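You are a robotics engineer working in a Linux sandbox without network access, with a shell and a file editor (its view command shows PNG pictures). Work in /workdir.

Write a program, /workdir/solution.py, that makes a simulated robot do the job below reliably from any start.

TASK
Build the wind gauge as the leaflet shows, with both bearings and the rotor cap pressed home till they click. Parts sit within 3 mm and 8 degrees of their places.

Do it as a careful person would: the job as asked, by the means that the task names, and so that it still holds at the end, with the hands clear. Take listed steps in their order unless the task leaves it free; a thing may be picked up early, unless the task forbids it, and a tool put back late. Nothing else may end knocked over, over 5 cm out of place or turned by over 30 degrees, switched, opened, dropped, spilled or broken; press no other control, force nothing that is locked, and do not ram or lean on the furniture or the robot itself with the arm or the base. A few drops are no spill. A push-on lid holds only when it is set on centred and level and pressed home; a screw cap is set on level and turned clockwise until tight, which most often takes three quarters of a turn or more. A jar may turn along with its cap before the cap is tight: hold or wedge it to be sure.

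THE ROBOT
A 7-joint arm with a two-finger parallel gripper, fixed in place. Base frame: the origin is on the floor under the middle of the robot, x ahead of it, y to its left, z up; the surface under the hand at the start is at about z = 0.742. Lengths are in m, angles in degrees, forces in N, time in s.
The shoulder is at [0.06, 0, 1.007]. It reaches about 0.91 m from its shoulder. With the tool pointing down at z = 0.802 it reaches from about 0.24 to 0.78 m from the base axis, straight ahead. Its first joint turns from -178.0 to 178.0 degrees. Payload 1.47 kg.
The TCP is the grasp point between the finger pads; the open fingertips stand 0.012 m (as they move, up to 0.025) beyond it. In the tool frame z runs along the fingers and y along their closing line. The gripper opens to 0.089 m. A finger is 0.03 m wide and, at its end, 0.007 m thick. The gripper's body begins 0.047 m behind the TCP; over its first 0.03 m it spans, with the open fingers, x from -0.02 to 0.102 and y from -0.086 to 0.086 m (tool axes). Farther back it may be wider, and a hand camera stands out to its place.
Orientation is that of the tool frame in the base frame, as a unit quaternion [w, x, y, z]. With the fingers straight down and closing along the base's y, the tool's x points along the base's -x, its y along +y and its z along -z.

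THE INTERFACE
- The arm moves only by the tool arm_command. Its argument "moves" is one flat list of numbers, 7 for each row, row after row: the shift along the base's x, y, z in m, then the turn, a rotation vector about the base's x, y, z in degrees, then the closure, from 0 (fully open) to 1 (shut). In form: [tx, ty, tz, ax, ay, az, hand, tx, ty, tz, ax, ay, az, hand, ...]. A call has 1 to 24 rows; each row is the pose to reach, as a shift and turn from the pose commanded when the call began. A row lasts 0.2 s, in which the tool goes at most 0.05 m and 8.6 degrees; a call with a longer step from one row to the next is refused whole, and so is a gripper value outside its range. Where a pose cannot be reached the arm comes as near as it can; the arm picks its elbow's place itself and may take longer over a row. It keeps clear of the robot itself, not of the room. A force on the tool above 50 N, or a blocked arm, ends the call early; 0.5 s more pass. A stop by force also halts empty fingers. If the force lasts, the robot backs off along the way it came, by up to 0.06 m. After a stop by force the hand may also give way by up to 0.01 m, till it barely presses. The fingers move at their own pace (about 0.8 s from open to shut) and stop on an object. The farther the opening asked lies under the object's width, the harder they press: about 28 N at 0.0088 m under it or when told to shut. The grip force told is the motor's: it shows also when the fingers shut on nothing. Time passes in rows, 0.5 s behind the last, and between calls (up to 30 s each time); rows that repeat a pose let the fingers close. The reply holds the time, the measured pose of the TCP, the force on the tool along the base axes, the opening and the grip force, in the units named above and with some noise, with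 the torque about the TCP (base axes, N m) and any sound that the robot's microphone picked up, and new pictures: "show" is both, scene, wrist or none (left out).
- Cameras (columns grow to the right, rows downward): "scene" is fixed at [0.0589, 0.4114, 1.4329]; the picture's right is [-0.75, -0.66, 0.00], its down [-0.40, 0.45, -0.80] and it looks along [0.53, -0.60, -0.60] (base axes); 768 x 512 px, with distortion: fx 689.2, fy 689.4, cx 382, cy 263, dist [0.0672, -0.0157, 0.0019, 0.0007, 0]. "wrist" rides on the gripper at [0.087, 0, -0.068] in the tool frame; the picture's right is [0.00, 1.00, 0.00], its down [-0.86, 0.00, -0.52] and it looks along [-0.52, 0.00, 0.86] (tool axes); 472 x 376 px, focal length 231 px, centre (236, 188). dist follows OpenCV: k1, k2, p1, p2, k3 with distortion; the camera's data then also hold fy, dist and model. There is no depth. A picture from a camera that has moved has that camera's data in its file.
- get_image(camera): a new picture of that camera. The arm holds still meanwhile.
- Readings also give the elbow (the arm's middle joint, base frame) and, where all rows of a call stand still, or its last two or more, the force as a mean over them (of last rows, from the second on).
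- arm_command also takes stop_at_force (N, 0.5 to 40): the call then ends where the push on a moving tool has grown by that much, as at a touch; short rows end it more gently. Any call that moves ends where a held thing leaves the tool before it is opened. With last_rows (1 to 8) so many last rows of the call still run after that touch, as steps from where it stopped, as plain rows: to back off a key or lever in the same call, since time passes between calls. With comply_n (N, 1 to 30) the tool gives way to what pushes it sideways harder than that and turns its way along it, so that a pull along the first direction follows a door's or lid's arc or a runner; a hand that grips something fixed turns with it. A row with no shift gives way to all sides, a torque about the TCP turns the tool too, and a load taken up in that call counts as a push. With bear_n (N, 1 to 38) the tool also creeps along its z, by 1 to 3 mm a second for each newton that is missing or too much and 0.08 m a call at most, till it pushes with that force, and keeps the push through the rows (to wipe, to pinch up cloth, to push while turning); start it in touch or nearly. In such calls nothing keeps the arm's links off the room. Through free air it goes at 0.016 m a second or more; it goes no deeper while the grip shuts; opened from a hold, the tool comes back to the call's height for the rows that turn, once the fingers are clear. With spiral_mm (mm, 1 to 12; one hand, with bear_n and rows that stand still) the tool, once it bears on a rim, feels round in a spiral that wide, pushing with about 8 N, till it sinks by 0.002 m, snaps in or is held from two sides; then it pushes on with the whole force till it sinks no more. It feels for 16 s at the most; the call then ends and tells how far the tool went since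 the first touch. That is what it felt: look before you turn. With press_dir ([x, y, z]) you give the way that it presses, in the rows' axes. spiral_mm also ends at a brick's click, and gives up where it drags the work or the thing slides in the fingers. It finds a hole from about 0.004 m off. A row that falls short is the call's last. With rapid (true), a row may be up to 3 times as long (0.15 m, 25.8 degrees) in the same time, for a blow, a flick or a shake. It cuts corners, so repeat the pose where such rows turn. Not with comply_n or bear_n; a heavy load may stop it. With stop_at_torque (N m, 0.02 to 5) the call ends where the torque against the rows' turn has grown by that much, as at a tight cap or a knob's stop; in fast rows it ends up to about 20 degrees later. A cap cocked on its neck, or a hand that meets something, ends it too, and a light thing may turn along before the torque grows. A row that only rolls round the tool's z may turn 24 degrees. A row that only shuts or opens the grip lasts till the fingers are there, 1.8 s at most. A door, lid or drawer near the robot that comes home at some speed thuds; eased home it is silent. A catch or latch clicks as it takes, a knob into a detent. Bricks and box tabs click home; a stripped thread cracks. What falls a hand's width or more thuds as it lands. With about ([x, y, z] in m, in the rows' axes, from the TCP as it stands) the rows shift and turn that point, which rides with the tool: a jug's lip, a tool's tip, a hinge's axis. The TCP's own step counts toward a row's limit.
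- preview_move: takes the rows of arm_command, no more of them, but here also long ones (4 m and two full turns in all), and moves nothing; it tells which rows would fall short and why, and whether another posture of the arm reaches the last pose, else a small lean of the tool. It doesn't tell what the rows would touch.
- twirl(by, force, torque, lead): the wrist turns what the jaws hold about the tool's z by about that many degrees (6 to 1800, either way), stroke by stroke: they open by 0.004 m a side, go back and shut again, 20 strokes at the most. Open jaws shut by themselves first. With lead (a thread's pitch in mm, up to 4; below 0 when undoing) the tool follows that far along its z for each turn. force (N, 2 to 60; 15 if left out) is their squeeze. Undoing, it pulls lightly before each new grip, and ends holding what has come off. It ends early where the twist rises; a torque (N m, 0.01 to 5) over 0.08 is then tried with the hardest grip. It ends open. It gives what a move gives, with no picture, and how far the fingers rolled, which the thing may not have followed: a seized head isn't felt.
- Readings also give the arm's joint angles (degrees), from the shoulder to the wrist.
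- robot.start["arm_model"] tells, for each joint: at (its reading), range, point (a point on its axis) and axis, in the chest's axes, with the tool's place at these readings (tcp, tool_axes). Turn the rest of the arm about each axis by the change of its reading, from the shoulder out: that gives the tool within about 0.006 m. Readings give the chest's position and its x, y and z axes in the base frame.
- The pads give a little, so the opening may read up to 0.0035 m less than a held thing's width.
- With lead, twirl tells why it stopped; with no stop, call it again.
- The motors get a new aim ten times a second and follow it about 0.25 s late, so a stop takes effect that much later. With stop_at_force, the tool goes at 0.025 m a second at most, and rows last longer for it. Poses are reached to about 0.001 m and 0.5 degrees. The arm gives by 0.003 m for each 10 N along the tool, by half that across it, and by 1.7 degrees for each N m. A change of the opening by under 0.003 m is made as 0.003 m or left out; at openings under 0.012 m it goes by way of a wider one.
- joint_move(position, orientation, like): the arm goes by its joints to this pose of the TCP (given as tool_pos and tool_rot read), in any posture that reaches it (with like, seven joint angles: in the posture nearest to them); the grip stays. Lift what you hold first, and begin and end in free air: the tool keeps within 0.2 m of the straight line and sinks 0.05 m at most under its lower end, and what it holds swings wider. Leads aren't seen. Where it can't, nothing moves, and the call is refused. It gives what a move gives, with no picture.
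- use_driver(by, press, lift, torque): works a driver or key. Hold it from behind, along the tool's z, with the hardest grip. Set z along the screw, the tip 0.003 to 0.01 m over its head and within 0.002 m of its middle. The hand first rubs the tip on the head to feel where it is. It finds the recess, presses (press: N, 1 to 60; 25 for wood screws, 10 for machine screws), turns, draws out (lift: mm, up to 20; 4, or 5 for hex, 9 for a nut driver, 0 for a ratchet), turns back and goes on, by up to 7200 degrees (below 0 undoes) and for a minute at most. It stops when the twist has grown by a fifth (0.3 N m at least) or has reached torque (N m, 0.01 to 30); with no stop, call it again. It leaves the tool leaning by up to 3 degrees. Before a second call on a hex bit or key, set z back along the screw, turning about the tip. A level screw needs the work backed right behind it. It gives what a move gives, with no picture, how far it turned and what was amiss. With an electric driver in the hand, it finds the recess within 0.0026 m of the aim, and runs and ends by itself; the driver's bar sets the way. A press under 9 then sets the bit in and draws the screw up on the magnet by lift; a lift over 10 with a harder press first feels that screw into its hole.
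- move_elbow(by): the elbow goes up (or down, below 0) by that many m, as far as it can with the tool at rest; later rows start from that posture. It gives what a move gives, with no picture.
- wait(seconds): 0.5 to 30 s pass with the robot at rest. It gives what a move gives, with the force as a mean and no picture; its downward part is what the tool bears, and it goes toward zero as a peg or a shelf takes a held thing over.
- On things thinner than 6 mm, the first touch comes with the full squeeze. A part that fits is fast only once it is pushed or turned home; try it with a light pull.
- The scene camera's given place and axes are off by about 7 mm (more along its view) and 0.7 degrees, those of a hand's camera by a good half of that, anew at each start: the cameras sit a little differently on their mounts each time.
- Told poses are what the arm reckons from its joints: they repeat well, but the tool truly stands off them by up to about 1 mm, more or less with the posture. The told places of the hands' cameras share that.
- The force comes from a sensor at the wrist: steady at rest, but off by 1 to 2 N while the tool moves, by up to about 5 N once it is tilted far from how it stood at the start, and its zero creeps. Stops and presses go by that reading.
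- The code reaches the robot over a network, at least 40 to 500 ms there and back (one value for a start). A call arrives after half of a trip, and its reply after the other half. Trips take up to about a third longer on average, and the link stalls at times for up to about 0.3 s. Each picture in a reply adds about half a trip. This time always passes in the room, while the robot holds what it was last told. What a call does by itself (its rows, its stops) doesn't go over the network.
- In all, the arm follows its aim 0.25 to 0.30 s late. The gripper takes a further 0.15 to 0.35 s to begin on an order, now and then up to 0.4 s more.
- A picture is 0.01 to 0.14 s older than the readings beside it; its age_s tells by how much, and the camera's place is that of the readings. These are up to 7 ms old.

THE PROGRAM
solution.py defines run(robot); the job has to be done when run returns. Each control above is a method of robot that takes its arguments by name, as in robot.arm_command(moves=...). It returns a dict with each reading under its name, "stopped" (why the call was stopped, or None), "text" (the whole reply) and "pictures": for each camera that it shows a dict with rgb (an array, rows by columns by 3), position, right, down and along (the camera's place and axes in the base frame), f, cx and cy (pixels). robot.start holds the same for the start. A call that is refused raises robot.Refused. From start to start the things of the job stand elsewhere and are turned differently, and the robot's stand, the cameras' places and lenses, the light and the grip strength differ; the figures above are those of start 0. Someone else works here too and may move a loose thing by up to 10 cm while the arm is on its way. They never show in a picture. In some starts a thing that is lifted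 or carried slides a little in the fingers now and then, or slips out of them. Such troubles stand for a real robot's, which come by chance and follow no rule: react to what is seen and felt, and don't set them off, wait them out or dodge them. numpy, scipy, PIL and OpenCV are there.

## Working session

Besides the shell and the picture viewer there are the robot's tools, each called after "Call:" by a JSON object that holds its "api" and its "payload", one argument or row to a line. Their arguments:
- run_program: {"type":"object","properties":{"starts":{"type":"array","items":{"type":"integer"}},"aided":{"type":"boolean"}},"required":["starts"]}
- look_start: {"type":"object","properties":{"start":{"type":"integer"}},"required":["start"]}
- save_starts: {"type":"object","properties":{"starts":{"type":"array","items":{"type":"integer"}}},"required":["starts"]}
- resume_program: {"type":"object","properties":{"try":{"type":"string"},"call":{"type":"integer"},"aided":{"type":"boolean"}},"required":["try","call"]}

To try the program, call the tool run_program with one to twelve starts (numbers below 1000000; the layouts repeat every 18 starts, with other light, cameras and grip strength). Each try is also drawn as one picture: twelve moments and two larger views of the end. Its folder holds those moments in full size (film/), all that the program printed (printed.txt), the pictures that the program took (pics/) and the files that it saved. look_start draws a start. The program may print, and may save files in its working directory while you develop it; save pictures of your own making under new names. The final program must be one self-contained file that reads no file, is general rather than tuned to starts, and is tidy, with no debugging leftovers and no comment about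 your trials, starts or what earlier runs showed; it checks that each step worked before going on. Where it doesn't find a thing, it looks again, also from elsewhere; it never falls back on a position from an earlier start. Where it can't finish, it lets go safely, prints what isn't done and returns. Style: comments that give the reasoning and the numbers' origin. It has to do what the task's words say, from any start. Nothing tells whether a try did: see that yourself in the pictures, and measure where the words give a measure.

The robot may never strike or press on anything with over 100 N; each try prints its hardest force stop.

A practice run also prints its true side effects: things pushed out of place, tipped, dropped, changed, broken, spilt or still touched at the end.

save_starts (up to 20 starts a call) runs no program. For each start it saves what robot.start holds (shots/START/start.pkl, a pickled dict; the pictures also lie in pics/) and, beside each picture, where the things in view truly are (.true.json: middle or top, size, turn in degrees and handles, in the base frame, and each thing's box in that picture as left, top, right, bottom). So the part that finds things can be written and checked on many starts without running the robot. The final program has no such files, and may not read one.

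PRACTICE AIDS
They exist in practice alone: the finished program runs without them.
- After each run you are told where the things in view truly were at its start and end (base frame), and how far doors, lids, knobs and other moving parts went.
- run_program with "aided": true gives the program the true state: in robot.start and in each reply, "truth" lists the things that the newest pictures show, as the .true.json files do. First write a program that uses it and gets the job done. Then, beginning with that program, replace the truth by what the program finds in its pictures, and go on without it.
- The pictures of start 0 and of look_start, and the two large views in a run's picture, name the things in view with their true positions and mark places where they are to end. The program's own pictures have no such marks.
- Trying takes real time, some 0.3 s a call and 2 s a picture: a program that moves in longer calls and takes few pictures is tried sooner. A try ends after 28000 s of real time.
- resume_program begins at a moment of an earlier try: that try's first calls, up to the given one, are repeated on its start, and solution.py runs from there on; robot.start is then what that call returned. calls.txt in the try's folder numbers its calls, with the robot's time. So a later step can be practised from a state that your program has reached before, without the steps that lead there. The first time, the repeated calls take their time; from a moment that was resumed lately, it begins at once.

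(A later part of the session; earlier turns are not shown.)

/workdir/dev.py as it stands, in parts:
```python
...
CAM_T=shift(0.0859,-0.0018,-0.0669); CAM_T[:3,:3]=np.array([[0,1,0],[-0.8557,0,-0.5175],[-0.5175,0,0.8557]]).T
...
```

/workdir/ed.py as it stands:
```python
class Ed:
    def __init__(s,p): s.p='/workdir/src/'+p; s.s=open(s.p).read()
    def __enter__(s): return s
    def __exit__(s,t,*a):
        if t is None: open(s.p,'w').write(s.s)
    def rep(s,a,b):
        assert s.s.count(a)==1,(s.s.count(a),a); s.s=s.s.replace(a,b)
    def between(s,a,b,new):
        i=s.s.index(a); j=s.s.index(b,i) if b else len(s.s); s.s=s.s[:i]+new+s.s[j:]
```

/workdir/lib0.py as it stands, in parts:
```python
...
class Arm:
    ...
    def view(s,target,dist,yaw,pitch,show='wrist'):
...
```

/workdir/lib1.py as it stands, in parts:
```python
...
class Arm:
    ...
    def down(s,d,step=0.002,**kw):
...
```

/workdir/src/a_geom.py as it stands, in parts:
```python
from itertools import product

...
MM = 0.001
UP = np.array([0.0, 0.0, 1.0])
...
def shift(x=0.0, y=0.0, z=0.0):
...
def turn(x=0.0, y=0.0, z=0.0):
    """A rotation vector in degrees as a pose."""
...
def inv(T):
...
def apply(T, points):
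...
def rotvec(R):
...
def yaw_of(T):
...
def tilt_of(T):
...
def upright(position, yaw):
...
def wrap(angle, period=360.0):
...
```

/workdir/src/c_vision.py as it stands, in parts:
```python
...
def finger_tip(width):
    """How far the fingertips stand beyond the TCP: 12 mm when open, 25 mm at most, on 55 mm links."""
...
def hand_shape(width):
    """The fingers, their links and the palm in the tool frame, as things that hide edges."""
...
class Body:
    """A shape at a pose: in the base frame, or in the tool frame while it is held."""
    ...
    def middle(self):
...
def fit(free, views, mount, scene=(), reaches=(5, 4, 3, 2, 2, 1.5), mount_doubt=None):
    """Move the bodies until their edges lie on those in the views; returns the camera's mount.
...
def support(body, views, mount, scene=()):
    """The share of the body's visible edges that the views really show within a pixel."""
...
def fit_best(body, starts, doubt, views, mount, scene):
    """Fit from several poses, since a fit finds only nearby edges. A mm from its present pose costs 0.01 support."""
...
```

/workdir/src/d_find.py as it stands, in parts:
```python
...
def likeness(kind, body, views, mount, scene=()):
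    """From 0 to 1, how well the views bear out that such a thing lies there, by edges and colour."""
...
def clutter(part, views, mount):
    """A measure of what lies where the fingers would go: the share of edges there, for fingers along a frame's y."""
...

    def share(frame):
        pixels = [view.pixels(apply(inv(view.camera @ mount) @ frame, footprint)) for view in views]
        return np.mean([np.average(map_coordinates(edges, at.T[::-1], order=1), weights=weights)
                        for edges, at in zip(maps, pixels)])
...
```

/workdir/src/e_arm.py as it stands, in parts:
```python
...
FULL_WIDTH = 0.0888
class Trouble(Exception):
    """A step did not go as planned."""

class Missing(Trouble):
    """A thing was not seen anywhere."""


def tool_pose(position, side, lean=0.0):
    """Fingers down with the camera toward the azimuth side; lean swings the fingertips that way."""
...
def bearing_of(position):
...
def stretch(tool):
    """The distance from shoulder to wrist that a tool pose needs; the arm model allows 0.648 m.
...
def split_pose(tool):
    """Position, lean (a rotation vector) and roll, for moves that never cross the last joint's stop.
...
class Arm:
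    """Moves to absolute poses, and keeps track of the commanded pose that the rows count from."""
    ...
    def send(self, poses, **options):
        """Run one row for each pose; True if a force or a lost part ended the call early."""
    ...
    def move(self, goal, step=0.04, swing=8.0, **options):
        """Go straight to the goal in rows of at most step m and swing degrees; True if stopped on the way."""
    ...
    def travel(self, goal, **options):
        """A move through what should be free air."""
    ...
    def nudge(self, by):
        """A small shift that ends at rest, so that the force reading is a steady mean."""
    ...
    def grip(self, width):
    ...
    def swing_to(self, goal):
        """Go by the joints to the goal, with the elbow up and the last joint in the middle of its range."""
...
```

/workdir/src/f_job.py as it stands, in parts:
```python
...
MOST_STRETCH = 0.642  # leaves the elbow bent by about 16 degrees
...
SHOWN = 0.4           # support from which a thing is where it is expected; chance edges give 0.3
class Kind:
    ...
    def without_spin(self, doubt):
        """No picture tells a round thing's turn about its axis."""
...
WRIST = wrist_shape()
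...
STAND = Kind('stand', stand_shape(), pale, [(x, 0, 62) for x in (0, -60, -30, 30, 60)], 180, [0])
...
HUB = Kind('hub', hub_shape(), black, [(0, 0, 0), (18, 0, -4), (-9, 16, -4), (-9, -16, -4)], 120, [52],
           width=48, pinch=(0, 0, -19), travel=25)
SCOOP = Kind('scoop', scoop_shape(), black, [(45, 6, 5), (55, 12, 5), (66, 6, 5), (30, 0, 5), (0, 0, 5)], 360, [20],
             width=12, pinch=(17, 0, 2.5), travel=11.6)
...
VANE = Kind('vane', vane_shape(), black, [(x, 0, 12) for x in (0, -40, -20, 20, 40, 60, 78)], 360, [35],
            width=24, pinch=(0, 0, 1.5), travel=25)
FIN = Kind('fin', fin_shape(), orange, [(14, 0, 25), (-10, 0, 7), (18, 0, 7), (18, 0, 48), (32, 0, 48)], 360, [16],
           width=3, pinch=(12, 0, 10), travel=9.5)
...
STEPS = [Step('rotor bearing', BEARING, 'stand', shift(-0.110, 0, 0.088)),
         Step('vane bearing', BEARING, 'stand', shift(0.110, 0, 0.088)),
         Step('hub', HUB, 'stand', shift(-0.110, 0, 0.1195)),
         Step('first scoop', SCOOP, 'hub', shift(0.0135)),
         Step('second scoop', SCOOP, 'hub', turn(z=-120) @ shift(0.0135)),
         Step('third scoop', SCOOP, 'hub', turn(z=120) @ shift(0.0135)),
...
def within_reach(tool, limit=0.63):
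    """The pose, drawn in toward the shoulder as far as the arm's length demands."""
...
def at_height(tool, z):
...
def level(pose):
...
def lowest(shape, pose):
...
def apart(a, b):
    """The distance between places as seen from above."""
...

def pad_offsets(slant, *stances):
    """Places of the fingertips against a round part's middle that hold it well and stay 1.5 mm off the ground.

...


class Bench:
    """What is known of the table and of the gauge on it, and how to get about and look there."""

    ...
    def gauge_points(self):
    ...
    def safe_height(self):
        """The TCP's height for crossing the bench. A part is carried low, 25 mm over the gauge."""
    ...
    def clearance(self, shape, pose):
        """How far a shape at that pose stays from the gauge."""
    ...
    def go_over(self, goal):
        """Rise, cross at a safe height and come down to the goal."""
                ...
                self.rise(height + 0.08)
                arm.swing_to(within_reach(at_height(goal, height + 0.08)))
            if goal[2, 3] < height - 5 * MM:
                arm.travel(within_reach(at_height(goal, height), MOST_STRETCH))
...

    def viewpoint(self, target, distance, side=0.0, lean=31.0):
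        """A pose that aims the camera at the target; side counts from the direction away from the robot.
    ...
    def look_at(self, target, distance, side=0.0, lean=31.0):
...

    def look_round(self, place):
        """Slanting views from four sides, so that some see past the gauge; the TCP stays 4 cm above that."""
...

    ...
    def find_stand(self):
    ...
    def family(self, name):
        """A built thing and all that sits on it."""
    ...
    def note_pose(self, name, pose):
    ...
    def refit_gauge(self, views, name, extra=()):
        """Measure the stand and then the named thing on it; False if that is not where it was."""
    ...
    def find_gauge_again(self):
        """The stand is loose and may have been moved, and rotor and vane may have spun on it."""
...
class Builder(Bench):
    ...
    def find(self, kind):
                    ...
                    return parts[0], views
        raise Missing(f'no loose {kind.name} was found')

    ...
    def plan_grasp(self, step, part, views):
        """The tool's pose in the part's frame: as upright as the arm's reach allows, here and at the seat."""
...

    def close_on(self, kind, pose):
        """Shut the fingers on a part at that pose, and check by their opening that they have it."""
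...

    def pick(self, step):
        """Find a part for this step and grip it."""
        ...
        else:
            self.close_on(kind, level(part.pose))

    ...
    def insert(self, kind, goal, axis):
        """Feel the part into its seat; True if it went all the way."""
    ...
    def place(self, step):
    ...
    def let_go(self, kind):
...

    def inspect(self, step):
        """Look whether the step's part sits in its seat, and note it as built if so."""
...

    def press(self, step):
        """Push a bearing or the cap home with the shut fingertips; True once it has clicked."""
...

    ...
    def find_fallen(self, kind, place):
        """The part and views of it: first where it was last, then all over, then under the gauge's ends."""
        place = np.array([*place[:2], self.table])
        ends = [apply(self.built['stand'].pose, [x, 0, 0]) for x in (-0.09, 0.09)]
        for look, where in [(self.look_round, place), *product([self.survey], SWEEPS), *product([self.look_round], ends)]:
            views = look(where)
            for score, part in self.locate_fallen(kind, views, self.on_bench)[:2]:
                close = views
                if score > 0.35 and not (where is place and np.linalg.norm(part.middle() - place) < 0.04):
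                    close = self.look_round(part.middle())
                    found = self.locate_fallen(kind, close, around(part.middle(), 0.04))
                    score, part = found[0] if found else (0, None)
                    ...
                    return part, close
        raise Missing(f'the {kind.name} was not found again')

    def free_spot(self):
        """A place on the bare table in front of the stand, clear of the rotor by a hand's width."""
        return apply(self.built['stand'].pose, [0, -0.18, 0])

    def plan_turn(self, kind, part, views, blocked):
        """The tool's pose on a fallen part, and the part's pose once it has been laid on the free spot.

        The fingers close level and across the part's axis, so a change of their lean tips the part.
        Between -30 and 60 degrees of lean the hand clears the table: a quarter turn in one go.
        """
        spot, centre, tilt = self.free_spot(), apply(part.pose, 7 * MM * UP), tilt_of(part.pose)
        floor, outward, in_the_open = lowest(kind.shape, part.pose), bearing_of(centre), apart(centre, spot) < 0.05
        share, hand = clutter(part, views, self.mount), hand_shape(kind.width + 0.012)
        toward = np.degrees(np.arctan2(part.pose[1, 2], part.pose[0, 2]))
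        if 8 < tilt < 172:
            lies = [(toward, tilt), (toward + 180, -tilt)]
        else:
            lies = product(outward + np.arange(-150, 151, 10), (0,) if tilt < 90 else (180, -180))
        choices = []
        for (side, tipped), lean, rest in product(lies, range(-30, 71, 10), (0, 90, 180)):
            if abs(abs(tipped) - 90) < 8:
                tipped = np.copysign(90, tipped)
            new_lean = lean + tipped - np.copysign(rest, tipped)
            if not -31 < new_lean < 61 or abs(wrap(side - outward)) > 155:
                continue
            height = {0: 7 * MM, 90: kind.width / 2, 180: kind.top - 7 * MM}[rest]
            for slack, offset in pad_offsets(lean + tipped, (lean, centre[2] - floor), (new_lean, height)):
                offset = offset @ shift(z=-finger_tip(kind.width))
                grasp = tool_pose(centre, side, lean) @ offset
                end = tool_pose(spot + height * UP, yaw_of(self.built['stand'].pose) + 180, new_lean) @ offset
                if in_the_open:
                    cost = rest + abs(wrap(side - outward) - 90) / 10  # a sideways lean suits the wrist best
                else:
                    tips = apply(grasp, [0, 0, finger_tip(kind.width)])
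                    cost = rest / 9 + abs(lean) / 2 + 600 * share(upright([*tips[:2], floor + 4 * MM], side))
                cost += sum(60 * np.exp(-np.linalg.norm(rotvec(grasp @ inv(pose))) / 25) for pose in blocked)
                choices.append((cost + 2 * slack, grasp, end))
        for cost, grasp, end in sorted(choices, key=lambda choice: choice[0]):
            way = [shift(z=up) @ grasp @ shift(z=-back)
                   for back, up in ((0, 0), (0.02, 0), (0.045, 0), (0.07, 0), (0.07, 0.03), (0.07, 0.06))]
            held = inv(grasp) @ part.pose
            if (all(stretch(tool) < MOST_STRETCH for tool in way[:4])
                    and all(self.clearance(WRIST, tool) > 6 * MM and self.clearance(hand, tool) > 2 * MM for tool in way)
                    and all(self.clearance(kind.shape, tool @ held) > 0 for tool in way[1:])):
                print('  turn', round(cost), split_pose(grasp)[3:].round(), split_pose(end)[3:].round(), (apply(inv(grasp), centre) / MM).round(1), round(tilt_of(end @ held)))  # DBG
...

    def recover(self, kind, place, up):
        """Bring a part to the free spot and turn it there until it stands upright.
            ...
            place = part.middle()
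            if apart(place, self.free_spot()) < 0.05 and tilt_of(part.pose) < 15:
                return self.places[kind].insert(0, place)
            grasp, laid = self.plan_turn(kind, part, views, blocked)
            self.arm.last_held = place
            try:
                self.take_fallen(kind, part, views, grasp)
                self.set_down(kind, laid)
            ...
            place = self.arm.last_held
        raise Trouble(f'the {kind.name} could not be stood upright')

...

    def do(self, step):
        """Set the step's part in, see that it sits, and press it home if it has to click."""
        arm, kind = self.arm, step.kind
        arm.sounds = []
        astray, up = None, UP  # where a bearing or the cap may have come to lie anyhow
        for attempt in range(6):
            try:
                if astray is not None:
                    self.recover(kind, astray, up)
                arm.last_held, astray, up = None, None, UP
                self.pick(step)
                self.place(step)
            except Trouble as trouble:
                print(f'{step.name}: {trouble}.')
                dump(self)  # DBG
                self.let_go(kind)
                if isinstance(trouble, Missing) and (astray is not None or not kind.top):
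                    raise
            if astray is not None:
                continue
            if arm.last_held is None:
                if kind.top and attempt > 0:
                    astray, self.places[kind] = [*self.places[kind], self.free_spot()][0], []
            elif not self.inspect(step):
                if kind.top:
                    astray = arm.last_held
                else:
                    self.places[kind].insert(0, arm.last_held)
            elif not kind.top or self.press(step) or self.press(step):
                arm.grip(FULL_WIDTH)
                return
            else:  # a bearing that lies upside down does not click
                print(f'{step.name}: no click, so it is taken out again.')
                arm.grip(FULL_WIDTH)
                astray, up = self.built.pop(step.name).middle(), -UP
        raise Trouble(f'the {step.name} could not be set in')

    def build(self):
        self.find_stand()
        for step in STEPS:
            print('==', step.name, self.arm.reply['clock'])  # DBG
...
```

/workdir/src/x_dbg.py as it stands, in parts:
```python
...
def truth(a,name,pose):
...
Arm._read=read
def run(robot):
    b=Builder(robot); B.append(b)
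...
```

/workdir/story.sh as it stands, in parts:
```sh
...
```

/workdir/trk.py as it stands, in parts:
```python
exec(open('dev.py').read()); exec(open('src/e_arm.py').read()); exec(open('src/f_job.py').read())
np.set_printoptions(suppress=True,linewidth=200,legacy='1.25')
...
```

```bash
cd /workdir && for s in 223 224; do ./story.sh runs/021_start$s/printed.txt | sed 's/T tilt \([0-9]*\) err [^]]*]/T\1/g'; done; python - <<'E'
import pickle,numpy as np
for s in (221,222,223,224):
    L,m=pickle.load(open(f'runs/021_start{s}/log.pkl','rb'))
    q=np.array([l['q'] for l in L]); print(s,len(L),q.min(0),q.max(0))
E
```

```text
== rotor bearing 65.7|rotor bearing: SIMULATED DROP.
 f0.82, 0.76 T90| tilt 90 [ 0.183 -0.072 0.015]| turn 28 [-0. -0. 76.] [-0. -0. 87.] [-10. 0. 18.7] 90
 f1.0, 0.78 T90| tilt 90 [ 0.001 -0.18 0.015]| turn 17 [-30. 1. 87.] [60. -3. 87.] [-10. 0. 23.7] 0
 f1.0, 0.9 T0| tilt 0 [-0. -0.179 0.007]| press [-2. -1. 26.] ['snap'] [-0.7 0. -3.8]
== vane bearing 482.8|vane bearing: SIMULATED DROP.
 f0.83, 0.29 f0.84, 0.11 T180| tilt 0 [ 0.281 -0.078 0.011]| turn 2 [ -0. 0. -43.] [-0. -0. 87.] [-0. 0. 19.2] 0
 f0.88, 0.3| tilt 0 [ 0.001 -0.18 0.007]| press [-1. 0. 36.] ['thud'] [-0.4 -1.4 -2.3]| press [-1. 1. 35.] ['thud'] [-0.4 -1. -2.1]|vane bearing: no click, so it is taken out again.
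 f0.49, 0.3 f0.93, 0.24 T180| tilt 0 [ 0.11 -0. 0.094]| turn 52 [ 0. 0. -98.] [-0. -0. 87.] [-10. 0. 23.7] 180
 f0.9, 0.3| tilt 0 [ 0.001 -0.18 0.007]| turn 98 [ 64. -29. 66.] [-20. 1. 87.] [-10. 0. 22.2] 90
 f0.78, 0.29 T90| tilt 90 [ 0.001 -0.188 0.015]| turn 30 [ 30. -2. -94.] [60. -3. 87.] [-10. 0. 23.7] 0
 f0.89, 0.3 T0| tilt 1 [ 0. -0.181 0.007]| press [-0. -0. 16.] ['thud', 'snap'] [ 0.1 0.8 -3.8]
== hub 1367.5
== cap 1451.4|cap: SIMULATED DROP.
 f0.91, 0.28 T51| tilt 51 [-0.274 -0.07 0.02 ]| turn 32 [-0. -0. 23.] [51. -3. 87.] [-10. 0. 22.1] 0
 f0.98, 0.38 T0| tilt 0 [-0.001 -0.181 0.007]| press [-0. 1. 15.] ['thud', 'snap'] [-0.9 0.6 -3.4]|DONE 1749.3|
== rotor bearing 74.0|rotor bearing: SIMULATED DROP.
 f0.9, 0.29 f0.87, 0.08 T0| tilt 0 [-0.015 -0.198 0.007]| press [-1. -1. 19.] ['snap'] [-1.5 -0.8 -3.1]
== vane bearing 338.4|vane bearing: SIMULATED DROP.
 f0.81, 0.29 f0.79, 0.09| tilt 1 [ 0.109 -0.111 0.007]| turn 6 [ 0. 0. -140.] [ 0. -0. 98.] [ 5. 0. 19.2] 1
 f0.83, 0.27| tilt 1 [-0.001 -0.18 0.007]| press [-1. -0. 35.] ['thud'] [ 0. -2.6 -2.5]| press [-1. -1. 34.] ['thud'] [-0.4 -2.1 -2.3]|vane bearing: no click, so it is taken out again.
 f0.43, 0.29 f0.87, 0.29 T180| tilt 1 [0.11 0. 0.094]| turn 62 [ -0. 0. -37.] [ 0. -0. 98.] [-10. 0. 23.7] 179
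 f0.85, 0.3 T180| tilt 1 [ 0.001 -0.18 0.008]| turn 98 [70. 0. 90.] [-20. -3. 98.] [-10. 0. 21.7] 89
 f0.72, 0.3 T90| tilt 90 [-0. -0.18 0.016]| turn 32 [ 30. 5. -81.] [59. 9. 98.] [-10. 0. 23.7] 0
 f0.83, 0.3 T0| tilt 1 [-0.001 -0.18 0.008]| press [ 1. -0. 20.] ['thud', 'snap'] [-0.5 -0.7 -3.1]
== hub 1315.5
== cap 1404.9|cap: SIMULATED DROP.
 f0.95, 0.15 f0.92, 0.0 T180| tilt 179 [-0.217 -0.061 0.013]| turn 35 [ -0. 0. -77.] [ 0. -0. 99.] [ 5. 0. 18.7] 179
 f0.94, 0.94 f0.0, 0.0 T180| tilt 179 [-0. -0.179 0.008]| turn 98 [70. 0. 90.] [-20. -3. 99.] [-10. 0. 19.4] 91
 f0.92, 0.6 T90| tilt 90 [-0.001 -0.189 0.015]| turn 32 [ 30. 5. -81.] [59. 9. 99.] [-10. -0. 23.7] 0
 f0.98, 0.82 T0| tilt 1 [-0. -0.18 0.008]| press [-1. -0. 17.] ['thud', 'snap'] [-0.3 0.2 -3.8]|DONE 2048.3|
221 167 [-107.5  -40.7  -86.9   50.   -49.9   31.8 -150.1] [ 67.6  71.   81.  146.2  70.7  98.6 128.8]
222 304 [-105.   -60.1  -86.7   55.7 -155.3  -56.  -130.1] [ 78.5  59.4 130.6 154.2  61.4  97.9 170.7]
223 150 [-122.7  -68.1  -81.5   42.9  -67.6   24.  -152.4] [ 79.2  66.2  89.  150.8  50.5  83.5 127.3]
224 162 [ -94.7  -46.7  -82.5   49.5  -30.3   30.2 -151.6] [ 78.3  54.9  76.6 152.7  53.2 100.8 126.4]
```

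```bash
cd /workdir && python - <<'E'
from ed import Ed
with Ed('f_job.py') as e:
    e.between("def pad_offsets","class Bench",'''def pad_places(slant, *stances):
    """Places of the fingertips against a round part's middle that hold it well and stay 1.5 mm off the ground.

    The pads touch its rim along a line 12 mm long that slants against the fingers. Each stance is a lean
    and the height of the part's middle. Yields how many mm of that line a place misses, and the place.
    """
    line = np.arange(-5.5, 6)[:, None] * [np.sin(np.radians(slant)), -np.cos(np.radians(slant))]
    leans, heights = np.radians([lean for lean, _ in stances]), np.array([height for _, height in stances]) / MM
    for across in (-10, -5, 0, 5, 10):
        room = np.min((heights - 1.5 + across * np.sin(leans) - 15 * np.abs(np.sin(leans))) / np.cos(leans))
        for deep in {min(room, 1), min(room, 6)}:
            missed = np.sum((np.abs(line[:, 0] - across) > 12.5) | (line[:, 1] > deep - 1))
            if missed <= 7:
                yield missed, shift(across * MM, 0, deep * MM)


def ways_to_lay(kind, pose):
    """Ways to take a round part at that pose and lay it down at the origin: upright, on its side or upside down.

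    The fingers close level and across the part's axis, so a change of their lean tips the part. Between
    -30 and 60 degrees of lean the hand clears the table, which allows a quarter turn in one go.
    Yields how poor the hold is, the width gripped, and the tool's pose for taking and for laying down.
    """
    centre, tilt = apply(pose, 7 * MM * UP), tilt_of(pose)
    above = centre[2] - lowest(kind.shape, pose)
    heights = {0: 7 * MM, 90: kind.width / 2, 180: kind.top - 7 * MM}
    toward, leans = np.degrees(np.arctan2(pose[1, 2], pose[0, 2])), range(-30, 71, 10)
    if abs(wrap(tilt, 90)) < 8:
        tilt = 90 * round(tilt / 90)
    lies = [(toward, tilt), (toward + 180, -tilt)] if tilt % 180 else product(range(0, 360, 10), {tilt, -tilt})
    for (side, tipped), lean, rest in product(lies, leans, heights):
        new_lean = lean + tipped - np.copysign(rest, tipped)
        if -30 <= new_lean <= 60:
            for missed, tips in pad_places(lean + tipped, (lean, above), (new_lean, heights[rest])):
                hold = tips @ shift(z=-finger_tip(kind.width))
                yield (missed + abs(tips[0, 3]) / (8 * MM), kind.width,
                       tool_pose(centre, side, lean) @ hold, tool_pose(heights[rest] * UP, 180, new_lean) @ hold)
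    if tilt == 90:  # it may have rolled against something, which leaves only its faces free
        for side, lean, across in product((toward + 90, toward - 90), leans, (-5, 0, 5)):
            hold = shift(across * MM, 0, -finger_tip(kind.top))
            if across * lean >= 0 or abs(lean) < 40:
                yield (abs(across) / 8, kind.top,
                       tool_pose(centre, side, lean) @ hold, tool_pose(heights[90] * UP, 90) @ hold)


''')
    e.between("    def plan_turn","    def recover",'''    def plan_turn(self, kind, part, views, blocked):
        """The width and the tool's pose for taking a fallen part, and its pose once laid on the free spot."""
        spot, floor = self.free_spot(), lowest(kind.shape, part.pose)
        share, choices = clutter(part, views, self.mount), []
        for poor, width, grasp, end in ways_to_lay(kind, part.pose):
            laid = spot @ end @ inv(grasp) @ part.pose
            side, lean = split_pose(grasp)[5], 180 - tilt_of(grasp)
            swing = side - bearing_of(grasp[:3, 3])
            if apart(part.middle(), spot[:3, 3]) < 0.05:
                cost = tilt_of(laid) + abs(swing - 90) / 10  # in the open; a sideways lean suits the wrist best
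            else:
                x, y, _ = apply(grasp, finger_tip(width) * UP)
                cost = tilt_of(laid) / 9 + lean / 2 + abs(swing) / 30 + 600 * share(upright([x, y, floor + 4 * MM], side), width)
            cost += 2 * poor + sum(50 * (grasp[:3, 1] @ pose[:3, 1]) ** 8 for pose in blocked)
            cost += sum(50 * np.exp(-np.linalg.norm(rotvec(grasp @ inv(pose))) / 20) for pose in blocked)
            if abs(swing) < 155:
                choices.append((cost, width, grasp, laid))
        hands = {width: hand_shape(width + 0.012) for width in (kind.width, kind.top)}
        for cost, width, grasp, laid in sorted(choices, key=lambda choice: choice[0]):
            way = [shift(z=up) @ grasp @ shift(z=-back)
                   for back, up in ((0, 0), (0.02, 0), (0.045, 0), (0.07, 0), (0.07, 0.03), (0.07, 0.06))]
            if (all(stretch(tool) < MOST_STRETCH for tool in way[:4])
                    and all(self.clearance(hands[width], tool) > 2 * MM for tool in way)
                    and all(self.clearance(WRIST, tool) > 6 * MM for tool in way)
                    and all(self.clearance(kind.shape, tool @ inv(grasp) @ part.pose) > 0 for tool in way[1:])):
                print('  turn', round(cost), round(width * 1000), split_pose(grasp)[3:].round(), (apply(inv(grasp), part.middle()) / MM).round(), round(tilt_of(laid)))  # DBG
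                return width, grasp, laid
        raise Hopeless(f'the fingers cannot get at the {kind.name}')

    def take_fallen(self, kind, part, width, grasp):
        """Go in and out along the fingers, since the part may lie under the gauge."""
        arm, held, back = self.arm, inv(grasp) @ part.pose, grasp @ shift(z=-0.07)
        arm.grip(width + 0.012)
        self.go_over(within_reach(at_height(back, max(back[2, 3], self.safe_height())), MOST_STRETCH))
        arm.travel(back, stop_at_force=8)
        try:
            arm.travel(grasp @ shift(z=-0.03), stop_at_force=6)
            fit([(part, (1, 1, 0.3, 0, 0, 0))], [arm.look()], self.mount, self.built.values(), reaches=(3, 2, 2, 1.5))
            truth(arm, kind.name, part.pose)  # DBG
            grasp = part.pose @ inv(held)
            if arm.move(grasp, stop_at_force=4):
                if np.linalg.norm((grasp - arm.tool)[:3, 3]) > 4 * MM:
                    raise Trouble('something is in the way of the fingers')
                arm.nudge(-1.5 * MM * grasp[:3, 2])
            self.close_on(kind, part.pose, width)
        finally:
            arm.travel(back, step=0.008)

''')
    e.rep('''        """A place on the bare table in front of the stand, clear of the rotor by a hand's width."""
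        return apply(self.built['stand'].pose, [0, -0.18, 0])''','''        """A pose on the bare table in front of the stand, clear of the rotor by half the hand's width."""
        return self.built['stand'].pose @ shift(y=-0.18)''')
    e.rep("if apart(place, self.free_spot()) < 0.05 and","if apart(place, self.free_spot()[:3, 3]) < 0.05 and")
    e.rep("grasp, laid = self.plan_turn(","width, grasp, laid = self.plan_turn(")
    e.rep("self.take_fallen(kind, part, views, grasp)","self.take_fallen(kind, part, width, grasp)")
    e.rep("raise Trouble(f'the {kind.name} could not be stood upright')","raise Hopeless(f'the {kind.name} could not be stood upright')")
    e.rep("raise Missing(f'the {kind.name} was not found again')","raise Hopeless(f'the {kind.name} was not found again')")
    e.rep("raise Missing(f'no loose {kind.name} was found')","raise (Trouble if kind.top else Hopeless)(f'no upright {kind.name} was found')")
    e.between("    def close_on","    def pick",'''    def close_on(self, kind, pose, width):
        """Shut the fingers on a part at that pose, and check by their opening that they have it."""
        arm = self.arm
        arm.grip(0)
        if abs(arm.width - width + 0.5 * MM) > 2 * MM:
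            arm.grip(max(arm.width + 4 * MM, width + 0.012))
            raise Trouble(f'the fingers did not close on the {kind.name}')
        arm.holding, self.taken_from = arm.width, pose
        held = inv(arm.tool) @ pose
        self.held = Body(kind.shape, shift(y=-apply(held, kind.top / 2 * UP)[1]) @ held, held=True)  # they centre it
        self.places[kind] = [place for place in self.places[kind] if apart(place, Body(kind.shape, pose).middle()) > 0.03]
        inhand(self, kind, self.held, arm.look(), 'grip')  # DBG

''')
    e.rep("self.close_on(kind, level(part.pose))","self.close_on(kind, level(part.pose), kind.width)")
    e.rep('''            views = look(where)
            for score, part in self.locate_fallen(kind, views, self.on_bench)[:2]:
                close = views
                if score > 0.35 and not (where is place and np.linalg.norm(part.middle() - place) < 0.04):
''','''            views = look(where)
            likely = [pair for pair in self.locate_fallen(kind, views, self.on_bench) if pair[0] > 0.38]
            for score, part in sorted(likely, key=lambda pair: apart(pair[1].middle(), place) - pair[0])[:2]:
                close = views
                if where is not place or np.linalg.norm(part.middle() - place) > 0.05:
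''')
    e.rep("        place = np.array([*place[:2], self.table])\n","        if np.linalg.norm(self.gauge_points() - place, axis=1).min() > 0.02:\n            place = np.array([*place[:2], self.table])\n")
    e.between("    def do(self, step)",None,'''    def do(self, step):
        """Set the step's part in, see that it sits, and press it home if it has to click."""
        arm, kind = self.arm, step.kind
        arm.sounds = []
        astray, up = None, UP  # astray: about where a bearing or the cap has come to lie, anyhow
        for attempt in range(6):
            try:
                if astray is not None:
                    self.recover(kind, astray, up)
                arm.last_held, astray, up = None, None, UP
                self.pick(step)
                self.place(step)
            except Trouble as trouble:
                print(f'{step.name}: {trouble}.')
                dump(self)  # DBG
                self.let_go(kind)
            if astray is not None:
                continue
            if arm.last_held is None:
                if kind.top and attempt > 0:
                    astray, self.places[kind] = [*self.places[kind], self.free_spot()[:3, 3]][0], []
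            elif not self.inspect(step):
                if kind.top:
                    astray = arm.last_held
                else:
                    self.places[kind].insert(0, arm.last_held)
            elif not kind.top or self.press(step) or self.press(step):
                return arm.grip(FULL_WIDTH)
            else:  # a bearing that lies upside down does not click
                print(f'{step.name}: no click, so it is taken out again.')
                arm.grip(FULL_WIDTH)
                astray, up = self.built.pop(step.name).middle(), -UP
        raise Hopeless(f'the {step.name} could not be set in')

    def true_up(self, step, handle):
        """Rotor and vane spin freely. Turn one by the handle step's part if it is not as the leaflet shows."""
        for _ in range(4):
            views = self.look_closely(self.built[step.name].middle())
            if not self.refit_gauge(views, step.name):
                self.find_gauge_again()
                continue
            pose = self.built[step.name].pose
            off = wrap(yaw_of(self.built['stand'].pose) - yaw_of(pose), step.kind.period)
            print('  true up', step.name, round(off, 1), [round(support(b, views, self.mount, self.built.values()), 2) for b in self.family(step.name)])  # DBG
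            if abs(off) < 4.5:  # the task allows 8 degrees, and the parts on it have some play
                return views
            part = self.built[handle.name]
            tool = level(part.pose) @ self.plan_grasp(handle, part, views)
            self.arm.grip(handle.kind.width + 0.018)
            self.go_over(within_reach(shift(z=0.07) @ tool, MOST_STRETCH))
            self.arm.travel(tool, stop_at_force=6)
            self.arm.grip(0)
            axle, off = shift(*pose[:3, 3]), np.clip(off, -40, 40)
            self.arm.send([axle @ turn(z=angle) @ inv(axle) @ tool for angle in np.linspace(0, off, 12)])
            self.note_pose(step.name, pose @ turn(z=off))
            self.let_go(handle.kind)
        raise Trouble(f'the {step.name} could not be turned into line')

    def build(self):
        self.find_stand()
        for step in STEPS:
            print('==', step.name, self.arm.reply['clock'])  # DBG
            self.do(step)
            self.done.append(step)
        steps = {step.name: step for step in STEPS}
        for name, handle in (('hub', 'cap'), ('vane', 'vane')):
            views = self.true_up(steps[name], steps[handle])
            for step in STEPS:
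                if step.parent == name and not self.sits(step, views) and not self.inspect(step):
                    self.done.remove(step)

    def withdraw(self):
        """Leave the hand empty, open and well clear, over the bare table."""
        waiting = [step.kind for step in STEPS if step not in self.done]
        self.let_go(waiting[0] if waiting else FIN)
        if self.built:
            x, y, _ = self.free_spot()[:3, 3]
            self.go_over(tool_pose([x, y, self.table + 0.3], bearing_of([x, y])))


def run(robot):
    builder = Builder(robot)
    for stage in (builder.build, builder.withdraw):
        try:
            stage()
        except (Trouble, Hopeless) as trouble:
            print(f'Stopped: {trouble}.')
    undone = [step.name for step in STEPS if step not in builder.done]
    print(f'Not done: {", ".join(undone)}.' if undone else 'All parts of the wind gauge are in place.')
''')
    e.between("    def inspect","    def press",'''    def sits(self, step, views):
        """Whether the views show the step's part in its seat; if so it is noted as built."""
        kind, seat = step.kind, self.built[step.parent].pose @ step.seat
        self.built.pop(step.name, None)
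        part, doubt = Body(kind.shape, seat), kind.without_spin((2, 2, 1, 3, 3, 5))
        spins = range(-30, 31, 3) if kind in (HUB, VANE) else (0,)  # these turn freely in their bearings
        fit_best(part, [seat @ turn(z=spin) for spin in spins], doubt, views, self.mount, self.built.values())
        fit([(part, doubt)], views, self.mount, self.built.values())
        off = inv(seat) @ part.pose
        score = likeness(kind, part, views, self.mount, self.built.values())
        print('  result', show(off), round(score, 2), end=''); truth(self.arm, step.kind.name, part.pose)  # DBG
        if score > SHOWN and np.linalg.norm(off[:3, 3]) < 3 * MM and tilt_of(off) < (12 if kind is SCOOP else 8):
            self.built[step.name] = part
        return step.name in self.built

    def inspect(self, step):
        self.arm.grip(FULL_WIDTH)
        for _ in range(2):
            part = Body(step.kind.shape, self.built[step.parent].pose @ step.seat)
            views = self.look_closely(part.middle())
            if self.refit_gauge(views, step.parent, [part]):
                break
            self.find_gauge_again()
        return self.sits(step, views)

''')
    e.rep('''    def look_round(self, place):''','''    def look_closely(self, place):
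        return [self.look_at(place, 0.19, side, lean) for side, lean in ((-60, 20), (0, 5))]

    def look_round(self, place):''')
    e.rep('''                arm.swing_to(within_reach(at_height(goal, height + 0.08)))
''','''                with suppress(Trouble):  # if that is refused, the straight way is still open
                    arm.swing_to(within_reach(at_height(goal, height + 0.08)))
''')
with Ed('a_geom.py') as e:
    e.rep("from itertools","from contextlib import suppress\nfrom itertools")
with Ed('e_arm.py') as e:
    e.rep('''class Missing(Trouble):
    """A thing was not seen anywhere."""''','''class Hopeless(Exception):
    """Trying the step again would not help."""''')
with Ed('d_find.py') as e:
    e.rep('''    def share(frame):
        pixels = [view.pixels(apply(inv(view.camera @ mount) @ frame, footprint)) for view in views]
''','''    def share(frame, width=0.030):
        points = footprint + np.sign(footprint) * [0, width / 2 - 0.015, 0]
        pixels = [view.pixels(apply(inv(view.camera @ mount) @ frame, points)) for view in views]
''')
with Ed('x_dbg.py') as e:
    e.between("def run(robot)",None,'''_init=Builder.__init__
def init(self,robot): B.append(self); _init(self,robot)
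Builder.__init__=init
_run=run
def run(robot):
    try: _run(robot)
    except Exception:
        import traceback; print('CRASH',traceback.format_exc())
    print('DONE',B[0].arm.reply['clock'])
    pickle.dump((LOG,B[0].mount),open('log.pkl','wb'))
    print('.\\n'*3+'-'*3000)
''')
E
cat > t3.py <<'E'
exec(open('trk.py').read().split("if __name")[0])
sh={**{s.name:s.kind.shape for s in STEPS},'stand':STAND.shape}
for d in sorted(glob.glob('runs/019_*'))[:6]:
    L,m=pickle.load(open(d+'/log.pkl','rb'))
    print(d,[(t['name'][-5:],t['tilt']) for t in L[-1]['truth'] if any(t['name'].endswith(n) for n in K)])
    b=Builder.__new__(Builder); full=L[-1]['built']
    if 'vane' not in full: continue
    full['fin']=full['vane']@STEPS[-1].seat
    b.built={k:Body(sh[k],p) for k,p in full.items()}; b.arm=Arm.__new__(Arm); b.arm.lens=CAM_T; b.mount=m
    for n in ('hub','vane','fin'):
        for side,lean in ((-60,20),(0,5)):
            t=b.viewpoint(b.built[n].middle(),.19,side,lean); print(n,round(b.clearance(hand_shape(.0888),t),3),end='; ')
    print(); b.plan_grasp(STEPS[7],b.built['vane'],[])
E
python t3.py
```

```text
runs/019_start209 [('r hub', 0), ('scoop', 2), ('scoop', 2), ('scoop', 2), (' vane', 3), ('l fin', 3), ('aring', 0), ('aring', 0), ('r cap', 0)]
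hub 0.034; hub 0.043; vane 0.042; vane 0.008; fin 0.052; fin 0.05; 
  grasp 0 3 [0.587, 0.587] [0.016, 0.017]
runs/019_start210 [('r hub', 0), ('scoop', 2), ('scoop', 2), ('scoop', 2), (' vane', 3), ('l fin', 3), ('aring', 0), ('aring', 0), ('r cap', 0)]
hub 0.038; hub 0.043; vane 0.04; vane 0.008; fin 0.053; fin 0.049; 
  grasp 0 3 [0.562, 0.563] [0.017, 0.018]
runs/019_start211 [('r hub', 0), ('scoop', 2), ('scoop', 2), ('scoop', 2), (' vane', 3), ('l fin', 3), ('aring', 0), ('aring', 0), ('r cap', 0)]
hub 0.036; hub 0.043; vane 0.041; vane 0.009; fin 0.048; fin 0.051; 
  grasp 0 3 [0.598, 0.598] [0.017, 0.018]
runs/019_start212 [('r hub', 0), ('scoop', 2), ('scoop', 2), ('scoop', 2), (' vane', 0), ('l fin', 0), ('aring', 0), ('aring', 0), ('r cap', 0)]
runs/019_start213 [('r hub', 0), ('scoop', 2), ('scoop', 2), ('scoop', 2), (' vane', 3), ('l fin', 3), ('aring', 0), ('aring', 0), ('r cap', 0)]
hub 0.036; hub 0.043; vane 0.041; vane 0.008; fin 0.048; fin 0.051; 
  grasp 0 3 [0.586, 0.586] [0.017, 0.017]
runs/019_start214 [('r hub', 0), ('scoop', 2), ('scoop', 2), ('scoop', 2), (' vane', 3), ('l fin', 3), ('aring', 0), ('aring', 0), ('r cap', 0)]
hub 0.038; hub 0.043; vane 0.039; vane 0.007; fin 0.054; fin 0.05; 
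  grasp 0 3 [0.554, 0.555] [0.016, 0.017]
```

```bash
cd /workdir && python - <<'E'
from ed import Ed
with Ed('f_job.py') as e:
    e.rep("views = self.look_closely(self.built[step.name].middle())","views = self.look_closely(self.family(step.name)[-1].middle())")
E
cat > spin1.py <<'E'

_tu=Builder.true_up
def tu(self,step,handle):
    arm=self.arm; arm.grip(0)
    P=self.built[step.name].pose
    a,b=([.056,.04,0],[.056,.0,0]) if step.name=='hub' else ([.07,-.035,.008],[.07,.0,.008])
    t=[tool_pose(apply(P,p)+.025*UP,bearing_of(P[:3,3])) for p in (a,b)]
    self.go_over(shift(z=.08)@t[0]); arm.travel(t[0],step=.01); arm.travel(t[1],step=.003); arm.travel(t[0],step=.01); arm.travel(shift(z=.08)@t[0]); arm.grip(FULL_WIDTH); arm.rest(20)
    return _tu(self,step,handle)
Builder.true_up=tu
E
cat src/[a-fx]_*.py spin1.py > solution.py; python -c "import solution"
```

```text
(no output)
```

Call:
{"api": "run_program", "payload": {
  "starts": [212,225],
  "aided": true
}}

```text
start 212: the program ran to its end; ended at 1066 s after 630 calls; force stops 0; side effects: none; picture: runs/022_start212/film.png
truly, at the start (base frame, m): wind gauge arm middle [0.687, -0.178, 0.791], turned -95.0 degrees; rotor hub middle [0.743, 0.189, 0.784], turned -95.0 degrees; wind scoop middle [0.768, 0.096, 0.77], turned -95.0 degrees; wind scoop middle [0.693, 0.102, 0.77], turned -95.0 degrees; wind scoop middle [0.618, 0.108, 0.77], turned -95.0 degrees; wind vane middle [0.686, -0.503, 0.777], turned -111.0 degrees; tail fin middle [0.623, -0.459, 0.785], turned -112.0 degrees; sealed bearing middle [0.565, -0.415, 0.756], turned -112.0 degrees; sealed bearing middle [0.538, -0.485, 0.756], turned -112.0 degrees; rotor cap middle [0.643, 0.197, 0.757], turned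 -95.0 degrees; rotor parts tray middle [0.687, 0.124, 0.762], turned -95.0 degrees
truly, at the end (base frame, m): wind gauge arm middle [0.687, -0.177, 0.791], turned -95.0 degrees; rotor hub middle [0.697, -0.068, 0.851], turned -125.0 degrees; wind scoop middle [0.674, -0.112, 0.868], turned -126.0 degrees; wind scoop middle [0.669, -0.026, 0.868], turned 115.0 degrees; wind scoop middle [0.747, -0.064, 0.868], turned -5.0 degrees; wind vane middle [0.678, -0.29, 0.844], turned -77.0 degrees; tail fin middle [0.694, -0.359, 0.886], turned -78.0 degrees; sealed bearing middle [0.678, -0.287, 0.839], turned -103.0 degrees; sealed bearing middle [0.696, -0.068, 0.839], turned -67.0 degrees; rotor cap middle [0.697, -0.068, 0.883], turned 148.0 degrees; vane parts tray middle [0.62, -0.48, 0.762], turned -112.0 degrees
------------------------------------------------------------------------------------------------------------------------------------------------------------------------------------------------------------------------------------------------------------------------------------------------------------------------------------------------------------------------------------------------------------------------------------------------------------------------------------------------------------------------------------------------------------------------------------------------------------------------------------------------------------------------------------------------------------------------------------------------------------------------------------------------------------------------------------------------------------------------------------------------------------------------------------------------------------------------------------------------------------------------------------------------------------------------------------------------------------------------------------------------------------------------------------------------------------------------------------------------------------------------------------------------------------------------------------------------------------------------------------------------------------------------------------------------------------------------------------------------------------------------------------------------------------------------------------------------------------------------------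---------------------------------------------------------------------------------------------------------------------------------------------------------------------------------------------------------------------------------------------------------------------------------------------------------------------------------------------------------------------------------------------------------------------------------------------------------------------------------------------------------------------------------------------------------------------------------------------------------------------------------------------------------------------------------------------------------------------------------------------------------------------------------------------------------------------------------------------------------------------------------------------------------------------------------------------------------------------

start 225: the program ran to its end; ended at 1111 s after 582 calls; force stops 0; side effects: none; picture: runs/022_start225/film.png
truly, at the start (base frame, m): wind gauge arm middle [0.636, -0.283, 0.791], turned -99.0 degrees; rotor hub middle [0.721, 0.078, 0.785], turned -99.0 degrees; wind scoop middle [0.738, -0.017, 0.77], turned -99.0 degrees; wind scoop middle [0.664, -0.005, 0.77], turned -99.0 degrees; wind scoop middle [0.59, 0.007, 0.77], turned -99.0 degrees; wind vane middle [0.618, -0.568, 0.777], turned -101.0 degrees; tail fin middle [0.548, -0.537, 0.785], turned -101.0 degrees; sealed bearing middle [0.484, -0.504, 0.756], turned -101.0 degrees; sealed bearing middle [0.469, -0.577, 0.756], turned -101.0 degrees; rotor cap middle [0.622, 0.094, 0.757], turned -99.0 degrees; vane parts tray middle [0.549, -0.558, 0.762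], turned -101.0 degrees
truly, at the end (base frame, m): wind gauge arm middle [0.636, -0.283, 0.791], turned -99.0 degrees; rotor hub middle [0.654, -0.175, 0.852], turned -130.0 degrees; wind scoop middle [0.626, -0.217, 0.868], turned -132.0 degrees; wind scoop middle [0.63, -0.131, 0.868], turned 110.0 degrees; wind scoop middle [0.704, -0.177, 0.868], turned -10.0 degrees; wind vane middle [0.618, -0.395, 0.844], turned -99.0 degrees; tail fin middle [0.606, -0.465, 0.886], turned -100.0 degrees; sealed bearing middle [0.618, -0.392, 0.839], turned -102.0 degrees; rotor cap middle [0.654, -0.175, 0.883], turned 143.0 degrees; vane parts tray middle [0.55, -0.558, 0.762], turned -101.0 degrees
----------------------------------------------------------------------------------------------------------------------------------------------------------------------------------------------------------------------------------------------------------------------------------------------------------------------------------------------------------------------------------------------------------------------------------------------------------------------------------------------------------------------------------------------------------------------------------------------------------------------------------------------------------------------------------------------------------------------------------------------------------------------------------------------------------------------------------------------------------------------------------------------------------------------------------------------------------------------------------------------------------------------------------------------------------------------------------------------------------------------------------------------------------------------------------------------------------------------------------------------------------------------------------------------------------------------------------------------------------------------------------------------------------------------------------------------------------------------------------------------------------------------------------------------------------------------------------------------------------------------------------------------------------------------------------------------------------------------------------------------------------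-----------------------------------------------------------------------------------------------------------------------------------------------------------------------------------------------------------------------------------------------------------------------------------------------------------------------------------------------------------------------------------------------------------------------------------------------------------------------------------------------------------------------------------------------------------------------------------------------------------------------------------------------------------------------------------------------------------------------------------------------------------------------------------------------------------------------------------------
```

```bash
cd /workdir; for s in 212 225; do sed -n '/== vane [0-9]/,$p' runs/022_start$s/printed.txt | grep -E 'stand|true|FAILED|result|grasp|done|All' | sed 's/  */ /g' | cut -c1-230; done
```

```text
 grasp 22 39 [0.639, 0.514] [0.062, 0.035]
 grasp 0 45 [0.64, 0.567] [0.05, 0.028]
 stand 0.73 0 [-0.3 0.3] best [ 0.2 -0.1 -0.3] [ 0. 0.7 -0.1] 0.93 T tilt 0 err [ 0.2 -0.8 -0.9] 0.4
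 stand 0.73 0 [2.1 0.3] best [ 0. -0.1 0. ] [ 0.1 0.1 -0. ] 0.95 T tilt 1 err [ 0.3 -0.6 -0.9] -0.1
 stand 0.78 0 [2. 0.3] best [ 0. -0. 0.6] [ 0. 0.2 -0. ] 0.95 T tilt 1 err [ 0.5 -0.5 -1.1] -0.0
 stand 0.68 2 [ 0. -0.4] best [-0.3 -0. -0.8] [-0.5 0.8 -0.2] 0.71 result [-0. -0.2 -1.2][-0.9 -0.6 -0.2] 0.73 T tilt 0 err [-0.5 -0.3 -0.4] 0.1
 grasp 0 12 [0.636, 0.629] [0.024, 0.067]
 stand 0.74 1 [-1.5 0.5] vane 0.69 1 [0.7 0.2] best [-0. 0.1 -0. ] [ 0. 0. -0.3] 0.61 T tilt 1 err [-0.2 -0.1 -0.4] 0.2
 stand 0.72 0 [-0.3 0. ] vane 0.68 1 [ 0.1 -0.4] best [-0. 0.1 -0. ] [ 0. 0. -0.2] 0.56 T tilt 0 err [-0.1 -0.1 -0.8] -0.1
 stand 0.75 0 [-0.4 0.1] vane 0.68 1 [-0.1 0. ] best [-0. 0. -0.] [-0. 0. -0.1] 0.57 T tilt 0 err [-0.4 0. -1. ] 0.5
 stand 0.6 2 [1.4 0.4] vane 0.68 2 [-1.3 -0.2] best [-0.3 0.9 0.3] [-0.6 -1. -1.6] 0.77 result [-0.7 0.2 0.1][ 1.2 -0.4 -1.5] 0.8 T tilt 2 err [-0.6 0.8 -1.2] -0.6
 stand 0.58 2 [ 0.1 -0.7] hub 0.66 1 [ 0.5 -0.3] true up hub -4.7 [0.7, 0.17, 0.05, 0.16, 0.55]
 grasp 24 0 [0.583, 0.6] [0.059, 0.057]
 stand 0.59 2 [0.2 0.2] hub 0.64 1 [0.3 0.5] true up hub -0.0 [0.71, 0.09, 0.06, 0.09, 0.41]
 best [ 0.4 0.3 -0. ] [0.5 1.1 1.4] 0.15 result [-0.6 -0.6 0.3][-2.7 1.6 2.3] 0.12 T tilt 2 err [27.5 -5.8 -3.4] 33.4
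 stand 0.7 2 [-0.2 -0.2] hub 0.66 1 [0.2 0.7] best [ 0.2 0.8 -0.3] [ 0.4 -0.2 0.6] 0.17 result [-1.5 -0.7 -0.3][0.1 2.6 1.3] 0.12 T tilt 2 err [26.4 -4.5 -4.1] 32.4
 best [-0.2 0.3 -0.2] [ 0.1 -0.5 -0.1] 0.06 result [ 1.6 -0.2 -0.1][-1.7 0.7 -0.8] 0.01 T tilt 2 err [-17.8 -18.6 3.2] 29.3
 stand 0.45 2 [-0.1 -0.1] hub 0.69 1 [-0. -0.2] best [ 0.1 -0.2 -0.3] [-0.1 -0.4 0.2] 0.05 result [-0.5 -0.1 -0. ][-0.3 0.6 0.1] 0.0 T tilt 2 err [-17.7 -22.9 1.7] 33.5
 best [-0.4 0.5 -0.5] [-0.3 0.5 0. ] 0.12 result [-0.9 0.7 -0.3][-0.8 2.5 0.6] 0.07 T tilt 2 err [-11.4 26.6 -3.5] 34.1
 stand 0.56 2 [ 0.2 -0.3] hub 0.47 2 [-0.4 0.2] best [-0.9 -0.7 -0.2] [-0.7 -0.1 -0.3] 0.12 result [-1.1 0.5 -0.1][-0.6 0.3 -2. ] 0.04 T tilt 2 err [-9.3 22.9 -2.1] 28.8
 best [-0.6 0.6 0.3] [-2.9 -2.7 0.1] 0.77 result [-0.2 -0.2 0.5][ 3.4 -3.1 -0. ] 0.8 T tilt 0 err [0.1 0. 0.2] -0.0
 stand 0.58 2 [-0.1 1. ] vane 0.33 2 [ 0.1 -0.1] respin hub 6
 stand 0.63 2 [0.5 0.3] vane 0.37 2 [0.5 0. ] respin hub 40
 stand 0.61 2 [0.6 0.6] vane 0.38 2 [0.3 0.2] respin hub 6
 stand 0.6 2 [0.5 0.6] vane 0.35 2 [0.3 0.2] respin hub 356
Not done: first scoop, second scoop, third scoop.
 grasp 0 42 [0.64, 0.553] [0.022, 0.033]
 stand 0.9 0 [-0.3 -0.4] best [-1.3 -0.2 2.5] [ 0. -3. 0.1] 0.81 T tilt 3 err [0.1 1.1 2.2] 0.5
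 stand 0.84 0 [ 1.6 -0.6] best [-0.7 -0.1 -0.1] [ 0.1 -1.4 -0.1] 0.78 T tilt 0 err [0.7 1.2 3.1] 0.5
 stand 0.84 0 [ 1.5 -0.5] best [ 0.1 -0. 0.4] [0.3 0.2 0.3] 0.86 T tilt 2 err [0.5 1.2 2.6] 0.5
 stand 0.76 2 [0.1 0.1] best [-0.1 -0.3 -0.4] [-0.3 -0.9 -0.4] 0.8 result [ 0.3 0.1 -0.6][ 1. -0.3 -0.4] 0.81 T tilt 0 err [ 0.7 0. -0.8] 0.3
 grasp 180 -9 [0.628, 0.63] [0.013, 0.056]
 stand 0.84 1 [ 0. -0.2] vane 0.9 1 [-0.4 0.3] best [-0. 0.4 -0. ] [-0.7 -0. -0.9] 0.77 T tilt 1 err [ 0.9 0.5 -0.1] 1.2
 stand 0.84 1 [0.1 0. ] vane 0.9 2 [ 0.2 -0.1] best [ 0. 0. -0.] [ 0.1 0. -0.5] 0.71 T tilt 0 err [ 0.6 1.5 -0.6] 2.0
 stand 0.85 1 [ 0.2 -0. ] vane 0.81 3 [ 0.1 -0.1] best [-0. -0.5 0. ] [0.3 0. 0.6] 0.67 T tilt 0 err [ 0.5 0.9 -0.2] 0.5
 stand 0.75 2 [-0.2 0.8] vane 0.8 2 [-0.4 -0.3] best [-0.1 0.8 0.8] [-0.7 -0.9 -0.5] 0.95 result [-0.6 0.3 0.8][ 1. -0.5 -0.5] 0.97 T tilt 3 err [ 0.8 1.1 -2. ] 0.2
 stand 0.71 2 [-0.3 -0.5] hub 0.66 1 [ 0.4 -0.5] true up hub 1.4 [0.72, 0.2, 0.1, 0.12, 0.78]
 best [ 0.2 0.5 -0.7] [ 1. -0.8 0.2] 0.22 result [-0.6 0.7 -0.2][ 5.9 3.3 -0.5] 0.12 T tilt 2 err [26.6 -7.7 -2.7] 30.8
 stand 0.79 2 [-0. -0.2] hub 0.74 1 [-0. 0.5] best [0.3 0.7 0.2] [ 0.1 0.1 -0.9] 0.19 result [-2.4 1.8 0.5][ 3.4 -0.1 -2.9] 0.11 T tilt 2 err [26.8 -5.7 -0. ] 28.4
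 best [-0.8 0.6 -0.1] [ 0.7 -0.9 0.1] 0.1 result [ 2.3 -0.4 -0.1][-2. 0.7 0.2] 0.01 T tilt 2 err [-19.7 -15.5 1. ] 29.4
 stand 0.58 2 [-0. -0.] hub 0.65 2 [-0.1 -0.1] best [-0.2 -0. 0.6] [0.3 0.5 0.3] 0.07 result [ 0.1 -0.1 0.4][-0. -1.4 0.5] 0.01 T tilt 2 err [-17.9 -16.8 1.7] 29.1
 best [-0.4 0.2 -0.6] [-0.6 0.7 -0.9] 0.13 result [-0.9 1.2 -0. ][-1.5 0.3 -2. ] 0.06 T tilt 2 err [-5.9 25. -0.3] 26.6
 stand 0.62 2 [ 0.1 -0.1] hub 0.63 2 [-0. 0.] best [ 0.1 -0.4 0.5] [ 0.2 -0.7 -0.7] 0.12 result [-0.5 -0.4 -0. ][-2.4 -1. -1.1] 0.04 T tilt 2 err [-5.3 23.9 0. ] 27.2
 best [ 0.2 0.2 -0.2] [-1.2 -1. 0. ] 0.8 result [-0.1 0.3 -0.3][ 1.4 -1.2 -0. ] 0.81 T tilt 0 err [ 0.5 0.3 -0.7] -0.0
 stand 0.76 2 [0.3 0.6] vane 0.28 2 [ 0.4 -0.3] respin vane 18
 stand 0.74 2 [0.4 0. ] vane 0.73 2 [0.3 0.1] true up vane -16.3 [0.77, 0.46]
 grasp 0 0 [0.617, 0.617] [0.015, 0.016]
 stand 0.78 2 [-0.3 0.4] vane 0.75 2 [-0. -0.1] true up vane 0.2 [0.81, 0.91]
 best [0.1 1. 0.9] [-1. -0.5 -0.8] 0.9 result [-0.6 0.4 0.8][ 0.7 -0.9 -0.8] 0.91 T tilt 2 err [ 1.1 1.1 -1.2] -0.3
Not done: first scoop, second scoop, third scoop.
```

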